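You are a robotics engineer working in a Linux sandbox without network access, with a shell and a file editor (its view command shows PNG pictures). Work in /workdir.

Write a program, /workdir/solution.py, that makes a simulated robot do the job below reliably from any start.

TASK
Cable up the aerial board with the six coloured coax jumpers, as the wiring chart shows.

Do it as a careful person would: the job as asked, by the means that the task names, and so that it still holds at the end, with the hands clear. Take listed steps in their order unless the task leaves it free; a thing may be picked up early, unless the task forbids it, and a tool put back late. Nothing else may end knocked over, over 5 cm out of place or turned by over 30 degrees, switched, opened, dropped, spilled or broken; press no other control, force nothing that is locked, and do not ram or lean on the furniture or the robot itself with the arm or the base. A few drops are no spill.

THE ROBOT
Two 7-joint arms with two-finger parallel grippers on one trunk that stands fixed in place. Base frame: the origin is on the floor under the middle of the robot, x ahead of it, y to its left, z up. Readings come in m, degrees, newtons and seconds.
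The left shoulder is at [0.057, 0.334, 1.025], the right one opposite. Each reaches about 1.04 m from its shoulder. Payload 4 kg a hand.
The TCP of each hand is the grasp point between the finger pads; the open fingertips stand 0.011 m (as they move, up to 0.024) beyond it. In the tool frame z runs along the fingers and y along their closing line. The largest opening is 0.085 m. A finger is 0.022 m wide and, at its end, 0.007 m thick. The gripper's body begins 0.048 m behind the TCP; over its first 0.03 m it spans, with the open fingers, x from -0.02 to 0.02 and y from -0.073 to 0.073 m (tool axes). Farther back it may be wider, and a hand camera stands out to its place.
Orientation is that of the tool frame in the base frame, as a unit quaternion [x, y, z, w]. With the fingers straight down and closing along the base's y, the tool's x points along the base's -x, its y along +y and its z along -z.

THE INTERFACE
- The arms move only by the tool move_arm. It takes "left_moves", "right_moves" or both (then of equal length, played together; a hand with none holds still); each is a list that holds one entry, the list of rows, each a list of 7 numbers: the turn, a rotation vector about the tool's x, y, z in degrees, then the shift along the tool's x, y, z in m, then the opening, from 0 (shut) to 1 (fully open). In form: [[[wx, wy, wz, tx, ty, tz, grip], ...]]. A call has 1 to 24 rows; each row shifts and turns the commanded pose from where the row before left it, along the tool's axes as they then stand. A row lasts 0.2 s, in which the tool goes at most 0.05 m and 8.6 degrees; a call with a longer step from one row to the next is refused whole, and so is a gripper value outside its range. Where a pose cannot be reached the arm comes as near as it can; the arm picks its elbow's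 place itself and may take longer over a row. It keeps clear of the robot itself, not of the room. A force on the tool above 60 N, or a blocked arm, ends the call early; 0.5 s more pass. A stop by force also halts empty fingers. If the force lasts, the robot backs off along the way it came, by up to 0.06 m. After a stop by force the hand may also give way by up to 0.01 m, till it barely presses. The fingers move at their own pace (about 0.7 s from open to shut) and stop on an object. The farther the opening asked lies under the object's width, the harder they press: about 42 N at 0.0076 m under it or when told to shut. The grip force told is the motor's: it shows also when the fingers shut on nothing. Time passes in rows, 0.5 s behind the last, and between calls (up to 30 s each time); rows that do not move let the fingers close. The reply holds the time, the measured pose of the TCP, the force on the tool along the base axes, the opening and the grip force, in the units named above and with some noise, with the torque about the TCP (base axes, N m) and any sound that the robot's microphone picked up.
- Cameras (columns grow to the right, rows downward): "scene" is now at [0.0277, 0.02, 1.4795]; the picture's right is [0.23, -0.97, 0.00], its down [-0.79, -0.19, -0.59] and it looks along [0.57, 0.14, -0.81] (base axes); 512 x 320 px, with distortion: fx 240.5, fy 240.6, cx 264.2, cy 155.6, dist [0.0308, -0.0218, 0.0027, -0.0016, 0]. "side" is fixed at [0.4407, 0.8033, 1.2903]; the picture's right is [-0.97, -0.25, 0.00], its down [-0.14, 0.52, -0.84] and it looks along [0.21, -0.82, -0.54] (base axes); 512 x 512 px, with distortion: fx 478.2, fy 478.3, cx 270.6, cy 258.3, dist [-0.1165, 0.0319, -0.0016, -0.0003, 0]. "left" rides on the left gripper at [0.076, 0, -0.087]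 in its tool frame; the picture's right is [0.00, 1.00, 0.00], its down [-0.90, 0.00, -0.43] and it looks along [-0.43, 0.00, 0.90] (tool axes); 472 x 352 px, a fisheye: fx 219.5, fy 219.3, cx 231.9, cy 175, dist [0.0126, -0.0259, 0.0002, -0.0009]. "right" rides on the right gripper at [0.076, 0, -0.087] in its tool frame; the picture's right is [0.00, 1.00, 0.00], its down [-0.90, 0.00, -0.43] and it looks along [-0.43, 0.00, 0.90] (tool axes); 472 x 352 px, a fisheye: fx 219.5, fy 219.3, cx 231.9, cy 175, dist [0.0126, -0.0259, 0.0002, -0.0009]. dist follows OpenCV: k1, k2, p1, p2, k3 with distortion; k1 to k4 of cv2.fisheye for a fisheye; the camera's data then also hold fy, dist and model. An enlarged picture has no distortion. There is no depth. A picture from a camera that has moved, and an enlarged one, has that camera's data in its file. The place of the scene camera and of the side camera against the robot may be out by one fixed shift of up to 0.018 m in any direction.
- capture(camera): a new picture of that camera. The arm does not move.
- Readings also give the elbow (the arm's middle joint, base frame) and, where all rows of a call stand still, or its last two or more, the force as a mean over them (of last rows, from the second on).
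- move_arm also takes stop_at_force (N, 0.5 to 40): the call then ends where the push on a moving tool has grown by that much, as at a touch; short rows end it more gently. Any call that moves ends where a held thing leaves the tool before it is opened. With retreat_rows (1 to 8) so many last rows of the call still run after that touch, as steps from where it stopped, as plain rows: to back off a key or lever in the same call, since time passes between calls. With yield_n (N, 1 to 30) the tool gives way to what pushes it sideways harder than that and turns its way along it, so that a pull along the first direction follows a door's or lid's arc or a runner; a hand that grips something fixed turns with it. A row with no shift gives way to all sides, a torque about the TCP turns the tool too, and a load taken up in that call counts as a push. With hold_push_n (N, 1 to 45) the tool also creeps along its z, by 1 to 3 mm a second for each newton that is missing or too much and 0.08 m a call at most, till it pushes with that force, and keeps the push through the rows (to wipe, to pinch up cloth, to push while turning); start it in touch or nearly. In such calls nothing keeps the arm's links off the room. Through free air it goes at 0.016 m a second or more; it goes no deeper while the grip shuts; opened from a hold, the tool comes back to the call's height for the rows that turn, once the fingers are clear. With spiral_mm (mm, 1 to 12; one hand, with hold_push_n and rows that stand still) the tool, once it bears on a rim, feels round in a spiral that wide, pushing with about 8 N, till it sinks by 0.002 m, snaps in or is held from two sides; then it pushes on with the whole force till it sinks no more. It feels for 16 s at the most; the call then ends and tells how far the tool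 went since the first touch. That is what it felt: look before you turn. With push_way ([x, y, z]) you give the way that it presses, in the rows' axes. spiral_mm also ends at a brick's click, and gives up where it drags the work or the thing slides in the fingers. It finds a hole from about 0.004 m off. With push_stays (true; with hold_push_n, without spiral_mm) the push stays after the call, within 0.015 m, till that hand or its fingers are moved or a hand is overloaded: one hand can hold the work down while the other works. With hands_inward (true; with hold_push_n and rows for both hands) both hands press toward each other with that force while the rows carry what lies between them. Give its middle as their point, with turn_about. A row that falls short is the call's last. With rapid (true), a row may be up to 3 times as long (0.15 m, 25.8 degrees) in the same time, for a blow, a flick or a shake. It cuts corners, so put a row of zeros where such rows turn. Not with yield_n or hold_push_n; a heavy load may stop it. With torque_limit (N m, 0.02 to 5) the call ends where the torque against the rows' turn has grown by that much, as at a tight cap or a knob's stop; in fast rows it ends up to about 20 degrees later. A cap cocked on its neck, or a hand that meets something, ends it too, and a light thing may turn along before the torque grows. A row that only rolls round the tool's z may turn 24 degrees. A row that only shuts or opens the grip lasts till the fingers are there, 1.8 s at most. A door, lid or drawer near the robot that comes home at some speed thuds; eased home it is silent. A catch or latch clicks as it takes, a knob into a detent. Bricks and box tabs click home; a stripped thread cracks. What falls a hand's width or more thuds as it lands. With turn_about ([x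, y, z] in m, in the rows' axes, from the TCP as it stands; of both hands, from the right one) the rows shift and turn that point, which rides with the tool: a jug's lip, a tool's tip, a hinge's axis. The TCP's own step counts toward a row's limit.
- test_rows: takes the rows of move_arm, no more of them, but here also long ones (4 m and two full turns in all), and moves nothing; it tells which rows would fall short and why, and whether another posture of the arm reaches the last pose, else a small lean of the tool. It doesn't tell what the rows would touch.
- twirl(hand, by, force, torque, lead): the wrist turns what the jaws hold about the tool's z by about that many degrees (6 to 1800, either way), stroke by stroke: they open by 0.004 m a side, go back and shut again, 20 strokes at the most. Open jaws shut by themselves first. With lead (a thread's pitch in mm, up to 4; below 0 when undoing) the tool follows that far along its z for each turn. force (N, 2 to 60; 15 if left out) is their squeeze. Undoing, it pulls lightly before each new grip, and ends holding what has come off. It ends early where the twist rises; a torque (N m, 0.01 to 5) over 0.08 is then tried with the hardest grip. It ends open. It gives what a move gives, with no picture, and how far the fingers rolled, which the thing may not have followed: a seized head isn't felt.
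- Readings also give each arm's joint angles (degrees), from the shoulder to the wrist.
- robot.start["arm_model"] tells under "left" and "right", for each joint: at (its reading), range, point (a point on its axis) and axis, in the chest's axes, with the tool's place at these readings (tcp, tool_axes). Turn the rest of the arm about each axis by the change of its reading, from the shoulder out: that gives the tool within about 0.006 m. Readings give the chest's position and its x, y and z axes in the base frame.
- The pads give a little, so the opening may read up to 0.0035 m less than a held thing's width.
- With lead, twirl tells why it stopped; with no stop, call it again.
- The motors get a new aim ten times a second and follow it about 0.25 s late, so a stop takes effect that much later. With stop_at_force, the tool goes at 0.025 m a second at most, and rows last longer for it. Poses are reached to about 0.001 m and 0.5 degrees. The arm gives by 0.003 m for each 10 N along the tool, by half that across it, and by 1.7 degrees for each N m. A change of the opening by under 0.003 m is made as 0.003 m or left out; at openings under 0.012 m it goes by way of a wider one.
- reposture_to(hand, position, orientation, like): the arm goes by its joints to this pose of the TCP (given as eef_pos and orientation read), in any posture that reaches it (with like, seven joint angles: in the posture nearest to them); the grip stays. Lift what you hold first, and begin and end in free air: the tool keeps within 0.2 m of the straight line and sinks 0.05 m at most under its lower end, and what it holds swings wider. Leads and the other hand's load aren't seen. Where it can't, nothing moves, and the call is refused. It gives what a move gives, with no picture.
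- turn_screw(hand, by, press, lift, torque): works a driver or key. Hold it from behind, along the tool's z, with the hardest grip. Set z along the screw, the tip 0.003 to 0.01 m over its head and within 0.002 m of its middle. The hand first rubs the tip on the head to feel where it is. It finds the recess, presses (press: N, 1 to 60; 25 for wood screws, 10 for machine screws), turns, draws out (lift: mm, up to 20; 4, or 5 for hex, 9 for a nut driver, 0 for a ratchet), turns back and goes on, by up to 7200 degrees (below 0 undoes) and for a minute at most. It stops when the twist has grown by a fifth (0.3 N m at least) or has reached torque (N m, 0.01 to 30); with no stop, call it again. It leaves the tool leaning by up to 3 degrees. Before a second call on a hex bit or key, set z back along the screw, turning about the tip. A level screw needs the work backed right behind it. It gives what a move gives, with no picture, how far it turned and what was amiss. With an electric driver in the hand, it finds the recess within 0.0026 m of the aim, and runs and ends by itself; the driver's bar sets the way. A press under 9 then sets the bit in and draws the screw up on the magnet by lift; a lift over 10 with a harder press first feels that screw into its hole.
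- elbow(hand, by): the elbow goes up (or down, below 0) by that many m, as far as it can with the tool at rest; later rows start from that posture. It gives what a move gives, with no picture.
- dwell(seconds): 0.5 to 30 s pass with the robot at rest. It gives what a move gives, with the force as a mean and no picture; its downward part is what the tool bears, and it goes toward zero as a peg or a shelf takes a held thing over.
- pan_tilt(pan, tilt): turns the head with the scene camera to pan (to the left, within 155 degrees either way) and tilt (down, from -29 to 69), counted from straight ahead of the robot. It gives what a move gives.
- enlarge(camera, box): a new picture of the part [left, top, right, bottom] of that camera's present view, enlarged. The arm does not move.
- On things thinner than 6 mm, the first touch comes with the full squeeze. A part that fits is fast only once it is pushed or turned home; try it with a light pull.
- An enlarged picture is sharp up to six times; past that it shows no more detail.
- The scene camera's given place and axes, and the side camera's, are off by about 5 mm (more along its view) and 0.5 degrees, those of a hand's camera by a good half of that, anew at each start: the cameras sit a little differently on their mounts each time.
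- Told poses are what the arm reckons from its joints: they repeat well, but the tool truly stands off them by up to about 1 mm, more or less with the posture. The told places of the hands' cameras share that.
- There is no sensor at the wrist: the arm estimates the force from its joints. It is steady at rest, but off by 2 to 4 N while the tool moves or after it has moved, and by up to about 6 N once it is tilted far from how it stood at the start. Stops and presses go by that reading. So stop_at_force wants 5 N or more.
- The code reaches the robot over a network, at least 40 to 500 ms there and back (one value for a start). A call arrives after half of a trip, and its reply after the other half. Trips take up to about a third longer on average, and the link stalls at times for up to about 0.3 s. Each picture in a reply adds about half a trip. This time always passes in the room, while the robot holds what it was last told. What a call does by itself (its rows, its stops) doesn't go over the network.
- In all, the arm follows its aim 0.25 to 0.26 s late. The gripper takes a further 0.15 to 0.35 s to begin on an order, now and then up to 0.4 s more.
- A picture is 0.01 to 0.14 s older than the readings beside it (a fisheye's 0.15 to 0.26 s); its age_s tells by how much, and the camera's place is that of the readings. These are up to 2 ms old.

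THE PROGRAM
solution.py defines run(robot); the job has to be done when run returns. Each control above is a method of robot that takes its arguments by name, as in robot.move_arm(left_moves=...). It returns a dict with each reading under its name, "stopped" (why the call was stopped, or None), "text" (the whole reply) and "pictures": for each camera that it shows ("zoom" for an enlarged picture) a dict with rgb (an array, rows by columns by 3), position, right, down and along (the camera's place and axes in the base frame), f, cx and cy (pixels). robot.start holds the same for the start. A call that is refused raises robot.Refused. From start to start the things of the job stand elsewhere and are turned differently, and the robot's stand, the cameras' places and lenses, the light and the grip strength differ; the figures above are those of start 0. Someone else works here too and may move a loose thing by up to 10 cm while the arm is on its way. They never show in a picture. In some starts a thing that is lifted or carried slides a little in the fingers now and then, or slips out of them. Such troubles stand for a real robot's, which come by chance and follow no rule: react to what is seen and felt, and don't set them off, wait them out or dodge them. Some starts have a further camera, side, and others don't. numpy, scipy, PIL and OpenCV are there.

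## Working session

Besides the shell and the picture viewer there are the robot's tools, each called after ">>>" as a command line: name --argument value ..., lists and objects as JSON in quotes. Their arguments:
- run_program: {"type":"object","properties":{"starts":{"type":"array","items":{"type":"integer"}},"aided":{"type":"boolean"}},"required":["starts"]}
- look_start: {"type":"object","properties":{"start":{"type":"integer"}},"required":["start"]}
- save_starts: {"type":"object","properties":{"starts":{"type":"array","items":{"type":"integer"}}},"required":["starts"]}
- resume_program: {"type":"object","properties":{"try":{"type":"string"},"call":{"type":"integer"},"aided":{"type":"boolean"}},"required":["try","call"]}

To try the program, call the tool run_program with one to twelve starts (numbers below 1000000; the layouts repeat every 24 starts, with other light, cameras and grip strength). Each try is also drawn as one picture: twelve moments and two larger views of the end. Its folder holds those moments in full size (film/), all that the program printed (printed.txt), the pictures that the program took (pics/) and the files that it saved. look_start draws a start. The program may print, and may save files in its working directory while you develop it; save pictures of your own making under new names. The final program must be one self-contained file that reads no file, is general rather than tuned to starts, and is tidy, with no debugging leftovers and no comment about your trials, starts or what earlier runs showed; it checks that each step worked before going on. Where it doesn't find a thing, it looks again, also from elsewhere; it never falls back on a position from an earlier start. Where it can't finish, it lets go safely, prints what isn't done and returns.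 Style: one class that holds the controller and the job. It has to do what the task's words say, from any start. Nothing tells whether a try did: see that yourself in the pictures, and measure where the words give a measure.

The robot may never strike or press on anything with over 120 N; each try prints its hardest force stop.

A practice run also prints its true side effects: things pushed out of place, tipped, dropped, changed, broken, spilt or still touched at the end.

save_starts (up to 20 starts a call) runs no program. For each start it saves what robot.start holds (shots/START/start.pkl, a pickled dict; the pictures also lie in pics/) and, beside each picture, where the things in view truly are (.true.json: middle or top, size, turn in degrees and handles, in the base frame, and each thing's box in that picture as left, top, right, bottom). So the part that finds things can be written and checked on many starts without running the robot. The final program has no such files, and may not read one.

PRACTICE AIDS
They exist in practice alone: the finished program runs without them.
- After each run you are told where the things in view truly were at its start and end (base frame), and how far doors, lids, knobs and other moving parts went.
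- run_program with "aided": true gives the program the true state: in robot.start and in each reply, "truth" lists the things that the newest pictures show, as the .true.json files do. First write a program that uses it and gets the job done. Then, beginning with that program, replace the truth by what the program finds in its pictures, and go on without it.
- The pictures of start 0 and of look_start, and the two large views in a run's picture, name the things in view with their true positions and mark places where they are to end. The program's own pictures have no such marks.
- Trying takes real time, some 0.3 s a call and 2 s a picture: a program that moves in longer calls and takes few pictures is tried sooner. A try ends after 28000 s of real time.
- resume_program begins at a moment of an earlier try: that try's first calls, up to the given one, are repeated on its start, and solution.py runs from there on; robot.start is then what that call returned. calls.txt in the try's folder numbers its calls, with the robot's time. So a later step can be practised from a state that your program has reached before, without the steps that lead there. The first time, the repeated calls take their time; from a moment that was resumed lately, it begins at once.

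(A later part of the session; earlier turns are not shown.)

```bash
cd /workdir; grep -v "   move\|reposture\|lying\|  grasp" runs/024_start4/log.txt | cut -c1-170 | sed -n '3,400p' | grep -v "hanging \[" | head -230
```

```text
38 74 fixtures [(array([0.701 , 0.5   , 0.7406]), 90, array([0.074, 0.145, 0.047]))]
39 74 == step white {'left': None, 'right': None} 0
39 74 pick_up
54 100 == step white {'left': None, 'right': False} 0
54 100 take_hanging left
68 130   held left [ 3.   0.1 23.1] ang 50.3 True score 0.27 tilt 10 err [-0.5  1.8  1.6] tilt 9
68 130 == step white {'left': True, 'right': False} 0
68 130 hand_over right
72 139 == step white {'left': True, 'right': None} 0
72 139 take_hanging right
82 151   held right [ 4.4  1.  20.4] ang 52.1 True score 0.45 tilt 21 err [-0.5  0.6  1.3] tilt 16
82 151 == step white {'left': True, 'right': True} 0
82 151 carry_to_board
85 159 plug_in left AMPLIFIER IN
89 162   held left [ 2.2 -0.2 23.8] ang 54.5 True score 0.29 tilt 4 err [-0.8  0.6  0.8] tilt 4
93 168   press 0.0125 left 9.1 [-5.5, -1.0, 12.8] mouth [0.4 0.4 0. ] off [-0.3  0.8] at [0.6962 0.1088] left
96 172   press 0.0125 left 9.5 [-6.4, 0.4, 12.0] mouth [0.4 0.4 0. ] off [ 0.2 -1.8] at [0.6966 0.1062] left
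101 178   press 0.0125 left 7.0 [-5.6, -0.7, 8.4] mouth [0.4 0.4 0. ] off [-0.4  2.7] at [0.696  0.1107] left
102 179   press 0.005 left 5.7 [-7.6, 0.1, 14.2] mouth [0.4 0.4 0. ] off [-0.3  2.5] at [0.6962 0.1105] left
103 181   ! move_arm None |  | ['heard: snap']
103 181   press 0.011 left -0.6 [-6.9, -1.7, 20.6] mouth [0.4 0.4 0. ] off [ 0.1 -0.2] at [0.6966 0.1078] left
107 186   seated AMPLIFIER IN left BA [0.696  0.1076 0.7913] true (array([0.697, 0.107, 0.803]), 1)
107 186 == step white {'left': None, 'right': True} 1
107 186 plug_in right FILTER OUT
111 190   held right [ 5.2  1.3 19.8] ang 49.7 True score 0.49 tilt 2 err [-2.3  0.5  1. ] tilt 6
114 194   press 0.0125 left 9.2 [-3.9, -2.3, 14.1] mouth [0.8 0.4 0. ] off [0.3 0.1] at [0.6174 0.1248] right
117 199   press 0.0125 left 9.5 [-4.5, -1.6, 13.8] mouth [0.8 0.4 0. ] off [ 1.9 -0.2] at [0.619  0.1245] right
122 205   press 0.0125 left 9.0 [-4.2, -2.1, 15.8] mouth [0.8 0.4 0. ] off [-1.9 -0.3] at [0.6152 0.1244] right
127 211   press 0.0125 left 9.2 [-3.5, -3.1, 15.9] mouth [0.8 0.4 0. ] off [-0.1  1.9] at [0.617  0.1267] right
132 217   press 0.0125 left 9.5 [-5.2, -3.9, 13.8] mouth [0.8 0.4 0. ] off [ 0.6 -1.8] at [0.6177 0.1229] right
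137 223   press 0.0125 left 9.4 [-3.3, -3.5, 14.0] mouth [0.8 0.4 0. ] off [4.9 0.1] at [0.622  0.1248] right
142 229   press 0.0125 left 6.8 [-1.0, -1.9, 11.8] mouth [0.8 0.4 0. ] off [-2.7 -0. ] at [0.6144 0.1247] right
143 230   press 0.005 left 5.0 [-2.5, -3.1, 15.6] mouth [0.8 0.4 0. ] off [-2.7  0.1] at [0.6144 0.1248] right
144 231   ! move_arm None |  | ['heard: snap']
144 231   press 0.011 left -0.0 [-5.7, -4.5, 22.1] mouth [0.8 0.4 0. ] off [-2.   0.4] at [0.6151 0.1251] right
148 237   seated FILTER OUT right BA [0.6163 0.1243 0.7913] true (array([0.617, 0.124, 0.803]), 1)
148 237 == step yellow {'left': None, 'right': None} 2
148 237 pick_up
167 274 == step yellow {'left': False, 'right': None} 2
167 274 take_hanging right
180 303   held right [ 5.3  0.1 18.3] ang 50.6 True score 0.56 tilt 9 err [ 0.2 -0.8  0.7] tilt 9
180 303 == step yellow {'left': False, 'right': True} 2
180 303 hand_over left
184 311 == step yellow {'left': None, 'right': True} 2
184 311 take_hanging left
194 332   held left [ 5.4  1.4 19.6] ang 47.5 True score 0.42 tilt 15 err [-0.4  1.5  1.2] tilt 9
194 332 == step yellow {'left': True, 'right': True} 2
194 332 carry_to_board
197 339 plug_in right AMPLIFIER OUT
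201 343   held right [ 5.4 -0.3 18.8] ang 50.9 True score 0.51 tilt 1 err [-0.8 -1.3  0.4] tilt 8
203 346   press 0.0125 left 8.8 [-4.9, -2.9, 11.5] mouth [ 0.  -0.2  0. ] off [0.4 0.3] at [0.6989 0.0477] right
204 347   press 0.005 left 8.6 [-6.8, -4.5, 17.5] mouth [ 0.  -0.2  0. ] off [0.5 0.4] at [0.699  0.0478] right
207 352   press 0.0125 left 8.9 [-4.7, -0.4, 13.3] mouth [ 0.  -0.2  0. ] off [0.7 1.3] at [0.6992 0.0488] right
208 353   press 0.005 left 8.9 [-6.8, -1.9, 19.3] mouth [ 0.  -0.2  0. ] off [0.7 1.3] at [0.6993 0.0487] right
211 357   press 0.0125 left 7.9 [-3.8, -1.5, 12.5] mouth [ 0.  -0.2  0. ] off [ 0.2 -2.2] at [0.6987 0.0453] right
212 358   press 0.005 left 7.9 [-6.7, -4.5, 18.9] mouth [ 0.  -0.2  0. ] off [ 0.2 -2.3] at [0.6988 0.0451] right
215 363   press 0.0125 left 9.1 [-3.5, -1.2, 12.3] mouth [ 0.  -0.2  0. ] off [-1.4  0.4] at [0.6971 0.0479] right
218 367   press 0.0125 left 9.0 [-4.0, -2.2, 11.8] mouth [ 0.  -0.2  0. ] off [2.  0.4] at [0.7005 0.0478] right
219 368   press 0.005 left 8.9 [-6.3, -3.9, 17.7] mouth [ 0.  -0.2  0. ] off [2.  0.3] at [0.7006 0.0477] right
224 374   press 0.0125 left 9.1 [-5.4, -1.2, 13.5] mouth [ 0.  -0.2  0. ] off [1.3 3.7] at [0.6999 0.0511] right
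229 380   press 0.0125 left 6.6 [-1.7, -1.0, 9.9] mouth [ 0.  -0.2  0. ] off [-0.2 -3.5] at [0.6983 0.0439] right
230 381   press 0.005 left 5.5 [-3.9, -1.7, 15.1] mouth [ 0.  -0.2  0. ] off [-0.4 -4. ] at [0.6981 0.0435] right
231 383   press 0.011 left 4.2 [-8.3, -4.9, 27.2] mouth [ 0.  -0.2  0. ] off [-0.2 -3.5] at [0.6984 0.0439] right
232 384   press 0.004 left 4.0 [-8.7, -4.4, 30.1] mouth [ 0.  -0.2  0. ] off [-0.1 -3.6] at [0.6984 0.0439] right
233 385   ! move_arm None |  | ['heard: snap']
233 385   press 0.004 left -3.1 [-4.4, -0.3, 25.9] mouth [ 0.  -0.2  0. ] off [ 0.2 -1.2] at [0.6987 0.0463] right
237 391   seated AMPLIFIER OUT right BA [0.6985 0.0477 0.7913] true (array([0.699, 0.047, 0.803]), 0)
237 391 == step yellow {'left': True, 'right': None} 3
237 391 plug_in left SPLITTER IN
241 396   held left [ 4.4  1.4 20.9] ang 47.3 True score 0.42 tilt 0 err [0.9 1.  1.2] tilt 5
243 399   press 0.0125 left 6.6 [-2.4, -0.3, 9.6] mouth [0.  0.8 0. ] off [-0.5 -0.1] at [0.6192 0.0431] left
244 400   press 0.005 left 4.7 [-5.6, 0.1, 15.4] mouth [0.  0.8 0. ] off [-0.3 -0. ] at [0.6194 0.0432] left
245 401   ! move_arm None |  | ['heard: snap']
245 401   press 0.011 left -0.7 [-5.2, 1.1, 22.6] mouth [0.  0.8 0. ] off [ 2.1 -0.1] at [0.6217 0.0431] left
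249 407   seated SPLITTER IN left BA [0.6197 0.0424 0.7913] true (array([0.62 , 0.042, 0.803]), 0)
249 407 == step blue {'left': None, 'right': None} 4
249 407 pick_up
268 442 == step blue {'left': False, 'right': None} 4
268 442 take_hanging right
287 476   held right [ 3.4 -0.6 22.5] ang 48.5 True score 0.48 tilt 9 err [0.8 1.9 0.6] tilt 11
287 476 == step blue {'left': False, 'right': True} 4
287 476 hand_over left
291 484 == step blue {'left': None, 'right': True} 4
291 484 take_hanging left
303 507   held left [ 5.   1.2 18.3] ang 42.0 True score 0.38 tilt 15 err [-1.4  0.5  2.2] tilt 15
303 507 == step blue {'left': True, 'right': True} 4
303 507 carry_to_board
306 514 plug_in right FLATS 1
310 518   held right [ 3.4 -0.3 21.9] ang 48.0 True score 0.49 tilt 1 err [-0.3  1.6  1. ] tilt 7
314 523   press 0.0125 left 6.7 [-1.6, -1.8, 11.7] mouth [ 0.  -0.6  0. ] off [ 0.1 -0.8] at [ 0.7015 -0.0217] right
315 524   press 0.005 left 5.2 [-3.8, -2.9, 16.7] mouth [ 0.  -0.6  0. ] off [ 0.3 -0.7] at [ 0.7016 -0.0216] right
316 525   ! move_arm None |  | ['heard: snap']
316 525   press 0.011 left -0.3 [-4.5, -4.2, 23.0] mouth [ 0.  -0.6  0. ] off [0.7 1.1] at [ 0.7021 -0.0197] right
320 531   seated FLATS 1 right BA [ 0.7013 -0.0203  0.7913] true (array([ 0.702, -0.021,  0.803]), 2)
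320 531 == step blue {'left': True, 'right': None} 5
320 531 plug_in left SPLITTER B
324 535   held left [ 3.7  1.2 21.2] ang 43.7 True score 0.33 tilt 2 err [ 1.6  0.8 -0.3] tilt 3
326 538   press 0.0125 left 6.1 [-2.2, -1.1, 10.3] mouth [0.  0.8 0. ] off [ 0.5 -0. ] at [ 0.6243 -0.0567] left
327 539   press 0.005 left 4.4 [-3.6, 1.3, 14.1] mouth [0.  0.8 0. ] off [ 0.4 -0. ] at [ 0.6242 -0.0567] left
328 541   ! move_arm None |  | ['heard: snap']
328 541   press 0.011 left -0.6 [-3.1, 3.0, 20.8] mouth [0.  0.8 0. ] off [ 1.4 -0. ] at [ 0.6252 -0.0567] left
332 546   seated SPLITTER B left BA [ 0.6238 -0.0575  0.7913] true (array([ 0.624, -0.058,  0.803]), 2)
332 546 == step black {'left': None, 'right': None} 6
332 546 pick_up
351 584 == step black {'left': False, 'right': None} 6
351 584 take_hanging right
365 614   held right [ 1.2  0.9 21.7] ang 40.9 True score 0.57 tilt 9 err [-0.5  0.5  1.1] tilt 10
365 614 == step black {'left': False, 'right': True} 6
365 614 hand_over left
369 623 == step black {'left': None, 'right': True} 6
369 623 take_hanging left
379 636   held left [ 3.6 -0.  21.6] ang 44.5 True score 0.54 tilt 21 err [ 0.4 -2.1 -0.6] tilt 16
379 636 == step black {'left': True, 'right': True} 6
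379 636 carry_to_board
382 644 plug_in left FEED AERIAL
386 647   held left [ 4.9  0.2 18.9] ang 44.5 True score 0.49 tilt 0 err [0.3 0.6 0.5] tilt 5
390 652   press 0.0125 left 8.4 [-6.0, 0.4, 11.1] mouth [0.4 0.4 0. ] off [0.8 0.2] at [0.6943 0.1801] left
391 653   press 0.005 left 4.4 [-6.7, 1.7, 14.1] mouth [0.4 0.4 0. ] off [0.2 1. ] at [0.6937 0.181 ] left
392 655   ! move_arm None |  | ['heard: snap']
392 655   press 0.011 left -0.2 [-9.7, 0.3, 23.4] mouth [0.4 0.4 0. ] off [0.4 0.3] at [0.6939 0.1802] left
396 660   seated FEED AERIAL left BA [0.6931 0.1795 0.7913] true (array([0.694, 0.179, 0.803]), 1)
396 660 == step black {'left': None, 'right': True} 7
396 660 plug_in right FILTER IN
400 664   held right [ 1.   0.8 21.8] ang 41.6 True score 0.56 tilt 1 err [-0.5  0.6  1.7] tilt 3
404 670   press 0.0125 left 9.5 [-2.8, -3.8, 14.7] mouth [0.4 0.2 0. ] off [0.1 0. ] at [0.6146 0.1765] right
407 674   press 0.0125 left 9.7 [-4.1, -3.3, 12.6] mouth [0.4 0.2 0. ] off [2.6 0.4] at [0.6171 0.1769] right
410 678   press 0.0125 left 7.3 [-3.9, -3.9, 11.5] mouth [0.4 0.2 0. ] off [-2.2 -0.2] at [0.6123 0.1763] right
411 679   press 0.005 left 5.3 [-3.8, -3.4, 15.6] mouth [0.4 0.2 0. ] off [-1.9 -0.1] at [0.6126 0.1764] right
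412 680   ! move_arm None |  | ['heard: snap']
412 680   press 0.011 left 0.2 [-4.3, -3.1, 22.4] mouth [0.4 0.2 0. ] off [-0.5 -0. ] at [0.614  0.1765] right
416 686   seated FILTER IN right BA [0.6141 0.1763 0.7913] true (array([0.615, 0.176, 0.803]), 0)
416 686 == step green {'left': None, 'right': None} 8
416 686 pick_up
435 721 == step green {'left': None, 'right': False} 8
435 721 take_hanging left
448 749   held left [ 4.   1.2 20. ] ang 44.4 True score 0.36 tilt 9 
448 749 == step green {'left': True, 'right': False} 8
448 749 hand_over right
452 757 == step green {'left': True, 'right': None} 8
452 757 take_hanging right
462 778   held right [ 5.  -0.2 21.3] ang 45.6 True score 0.47 tilt 17 
462 778 == step green {'left': True, 'right': True} 8
462 778 carry_to_board
465 785 plug_in right FLATS 2
469 789   held right [ 5.3 -0.2 21.1] ang 46.9 True score 0.45 tilt 2 
473 794   press 0.0125 left 6.1 [-4.4, -0.5, 12.5] mouth [ 0.  -0.4  0. ] off [ 0.3 -0.1] at [ 0.7035 -0.0647] right
474 795   press 0.005 left 4.4 [-6.4, -1.7, 16.6] mouth [ 0.  -0.4  0. ] off [ 0.2 -0. ] at [ 0.7034 -0.0647] right
475 796   ! move_arm None |  | ['heard: snap']
475 796   press 0.011 left -0.1 [-8.4, -2.7, 24.7] mouth [ 0.  -0.4  0. ] off [0.7 0.7] at [ 0.7039 -0.064 ] right
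479 802   seated FLATS 2 right BA [ 0.7032 -0.0642  0.7913] true None
479 802 == step green {'left': True, 'right': None} 9
479 802 plug_in left SPLITTER C
483 806   held left [ 4.4  1.1 19.3] ang 46.9 True score 0.42 tilt 2 
485 810   press 0.0125 left 6.6 [-1.4, -1.9, 8.5] mouth [-0.   0.8  0. ] off [-0.6 -0.4] at [ 0.6251 -0.103 ] left
486 811   press 0.005 left 5.3 [-4.3, -0.3, 12.5] mouth [-0.   0.8  0. ] off [-0.5 -0.4] at [ 0.6252 -0.103 ] left
487 812   press 0.011 left 4.0 [-7.7, 2.9, 25.7] mouth [-0.   0.8  0. ] off [-0.6 -0.3] at [ 0.6251 -0.103 ] left
488 813   ! move_arm None |  | ['heard: snap']
488 813   press 0.004 left -1.9 [-3.3, 1.9, 22.0] mouth [-0.   0.8  0. ] off [ 2.1 -0.1] at [ 0.6278 -0.1028] left
492 819   seated SPLITTER C left BA [ 0.6257 -0.1035  0.7913] true None
492 819 == step red {'left': None, 'right': None} 10
492 819 pick_up
495 828   ! move_arm None |  | ['heard: pop']
511 856 == step red {'left': None, 'right': False} 10
511 856 take_hanging left
525 881   held left [-0.  1. 26.] ang 47.6 False score 0.51 tilt 8 err [3.  0.9 0.3] tilt 9
525 881 == step red {'left': False, 'right': False} 10
525 881 hand_over left
527 885 == step red {'left': None, 'right': False} 10
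527 885 take_hanging left
540 902   held left [ 1.5  1.  23.8] ang 46.1 True score 0.52 tilt 7 err [2.9 0.7 0.3] tilt 9
540 902 == step red {'left': True, 'right': False} 10
540 902 hand_over right
544 910 == step red {'left': True, 'right': None} 10
544 910 take_hanging right
556 925   held right [ 4.4 -0.3 18.7] ang 41.8 True score 0.44 tilt 19 err [ 0.3  3.1 -1.2] tilt 16
556 925 == step red {'left': True, 'right': True} 10
556 925 carry_to_board
559 932 plug_in right FLATS 3
563 936   held right [ 7.4 -0.5 15.7] ang 50.0 True score 0.42 tilt 8 err [-0.5 -1.5  1.1] tilt 4
567 941   press 0.0125 left 8.6 [-3.8, -1.1, 15.2] mouth [0. 0. 0.] off [ 0.4 -0.7] at [ 0.7054 -0.1089] right
568 942   press 0.005 left 8.6 [-6.1, -2.4, 21.8] mouth [0. 0. 0.] off [ 0.4 -0.7] at [ 0.7054 -0.1089] right
571 946   press 0.0125 left 8.7 [-3.8, -1.5, 14.4] mouth [0. 0. 0.] off [0.4 2. ] at [ 0.7054 -0.1062] right
572 948   press 0.005 left 8.7 [-6.2, -2.8, 21.1] mouth [0. 0. 0.] off [0.4 1.9] at [ 0.7054 -0.1063] right
577 954   press 0.0125 left 1.2 [-2.7, 1.3, 5.2] mouth [0. 0. 0.] off [-1.1 -1.3] at [ 0.7039 -0.1095] right
578 955   press 0.005 left 1.0 [-4.2, 0.3, 11.8] mouth [0. 0. 0.] off [-1.1 -1.3] at [ 0.7039 -0.1095] right
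579 956   press 0.011 left 0.8 [-9.0, -2.3, 25.6] mouth [0. 0. 0.] off [-1.1 -1.4] at [ 0.7039 -0.1096] right
580 957   press 0.004 left 0.6 [-10.6, -2.9, 30.7] mouth [0. 0. 0.] off [-1.1 -1. ] at [ 0.7039 -0.1092] right
581 959   press 0.004 left -1.8 [-10.3, 0.2, 30.9] mouth [0. 0. 0.] off [-0.8  1.7] at [ 0.7042 -0.1065] right
586 966   press 0.0125 left 0.7 [-0.8, 1.8, 5.3] mouth [0. 0. 0.] off [-1.8  0.1] at [ 0.7032 -0.1081] right
587 967   press 0.005 left -4.5 [0.1, 3.0, 4.2] mouth [0. 0. 0.] off [-1.6  0.1] at [ 0.7034 -0.1081] right
588 968   press 0.011 left -5.8 [-2.8, 0.6, 17.0] mouth [0. 0. 0.] off [-1.2  0.4] at [ 0.7038 -0.1078] right
589 970   press 0.004 left -5.9 [-4.7, -0.4, 22.4] mouth [0. 0. 0.] off [-0.8  0.6] at [ 0.7042 -0.1076] right
590 971   press 0.004 left -5.9 [-6.8, -0.6, 27.6] mouth [0. 0. 0.] off [-0.6  0.7] at [ 0.7044 -0.1076] right
595 978   press 0.0125 left 2.4 [-1.0, 2.4, 7.0] mouth [0. 0. 0.] off [1.9 0.7] at [ 0.7069 -0.1075] right
596 979   press 0.005 left 2.4 [-3.8, 0.9, 13.5] mouth [0. 0. 0.] off [1.9 0.7] at [ 0.7069 -0.1075] right
597 980   press 0.011 left 2.3 [-9.3, -1.6, 28.2] mouth [0. 0. 0.] off [1.9 0.6] at [ 0.7069 -0.1076] right
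598 982   press 0.004 left 1.5 [-11.3, -3.4, 32.2] mouth [0. 0. 0.] off [1.9 1. ] at [ 0.7068 -0.1072] right
599 983   press 0.004 left -0.7 [-9.8, -2.7, 33.3] mouth [0. 0. 0.] off [2.2 2. ] at [ 0.7072 -0.1062] right
602 988   press 0.0125 left 0.4 [0.0, 2.1, 4.4] mouth [0. 0. 0.] off [0.9 4.7] at [ 0.7059 -0.1035] right
603 989   press 0.005 left -0.7 [-2.2, 0.5, 10.1] mouth [0. 0. 0.] off [1.1 4.8] at [ 0.7061 -0.1034] right
604 990   press 0.011 left -0.8 [-8.0, -2.4, 24.8] mouth [0. 0. 0.] off [1.1 4.8] at [ 0.7061 -0.1035] right
605 992   press 0.004 left -0.9 [-10.2, -3.5, 30.3] mouth [0. 0. 0.] off [1.2 4.8] at [ 0.7062 -0.1034] right
606 993   press 0.004 left -1.1 [-10.1, -4.1, 35.0] mouth [0. 0. 0.] off [1.2 5. ] at [ 0.7062 -0.1032] right
611 1000   press 0.0125 left 1.0 [-0.8, 2.2, 2.4] mouth [0. 0. 0.] off [-0.4 -4.1] at [ 0.7046 -0.1123] right
612 1001   press 0.005 left -4.4 [0.8, 3.4, 3.8] mouth [0. 0. 0.] off [-0.7 -4.1] at [ 0.7043 -0.1123] right
613 1003   press 0.011 left -7.3 [-1.2, 0.1, 14.7] mouth [0. 0. 0.] off [-0.1 -3.8] at [ 0.7049 -0.112 ] right
614 1004   press 0.004 left -7.5 [-3.4, -0.8, 20.2] mouth [0. 0. 0.] off [-0.1 -3.9] at [ 0.7049 -0.1121] right
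615 1005   press 0.004 left -7.6 [-5.6, -1.6, 25.6] mouth [0. 0. 0.] off [-0.1 -3.8] at [ 0.7049 -0.112 ] right
616 1008 TROUBLE call 616 red jumper: the plug did not click into FLATS 3
617 1008   truth [(array([ 0.608, -0.036,  0.903]), 7), (array([ 0.705, -0.11 ,  0.827]), 3)]
619 1012 == step red {'left': True, 'right': False} 10
619 1012 hand_over right
623 1020 == step red {'left': True, 'right': None} 10
623 1020 take_hanging right
631 1030   hanging None [(array([ 0.576, -0.004,  1.138]), 4), (array([ 0.617, -0.022,  0.955]), 8)]
631 1030 TROUBLE call 631 red jumper: the hanging plug was lost from sight
632 1030   truth [(array([ 0.576, -0.003,  1.138]), 4), (array([ 0.615, -0.024,  0.955]), 8)]
634 1034 == step red {'left': True, 'right': None} 10
634 1034 take_hanging right
651 1058   held right [ 5.6 -0.  18.8] ang 45.2 True score 0.55 tilt 12 err [-0.2  1.7 -0.1] tilt 9
651 1058 == step red {'left': True, 'right': True} 10
651 1058 carry_to_board
654 1065 plug_in right FLATS 3
658 1068   held right [ 6.2 -0.2 18.1] ang 49.5 True score 0.41 tilt 4 err [-0.2  0.6  0.1] tilt 4
662 1074   press 0.0125 left 9.2 [-3.2, 0.8, 14.0] mouth [0. 0. 0.] off [0.7 0. ] at [ 0.7057 -0.1082] right
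665 1078   press 0.0125 left 9.2 [-5.7, 0.2, 14.2] mouth [0. 0. 0.] off [0.2 1.8] at [ 0.7052 -0.1064] right
670 1084   press 0.0125 left 9.1 [-4.8, -1.5, 14.6] mouth [0. 0. 0.] off [ 0.4 -2.5] at [ 0.7053 -0.1107] right
675 1090   press 0.0125 left 1.4 [-0.5, 2.4, 4.1] mouth [0. 0. 0.] off [-1.7 -0.4] at [ 0.7032 -0.1086] right
676 1091   press 0.005 left 1.3 [-1.8, 1.6, 11.2] mouth [0. 0. 0.] off [-1.7 -0.3] at [ 0.7033 -0.1085] right
677 1092   press 0.011 left 1.1 [-4.9, -0.5, 24.6] mouth [0. 0. 0.] off [-1.1  0. ] at [ 0.7038 -0.1082] right
```

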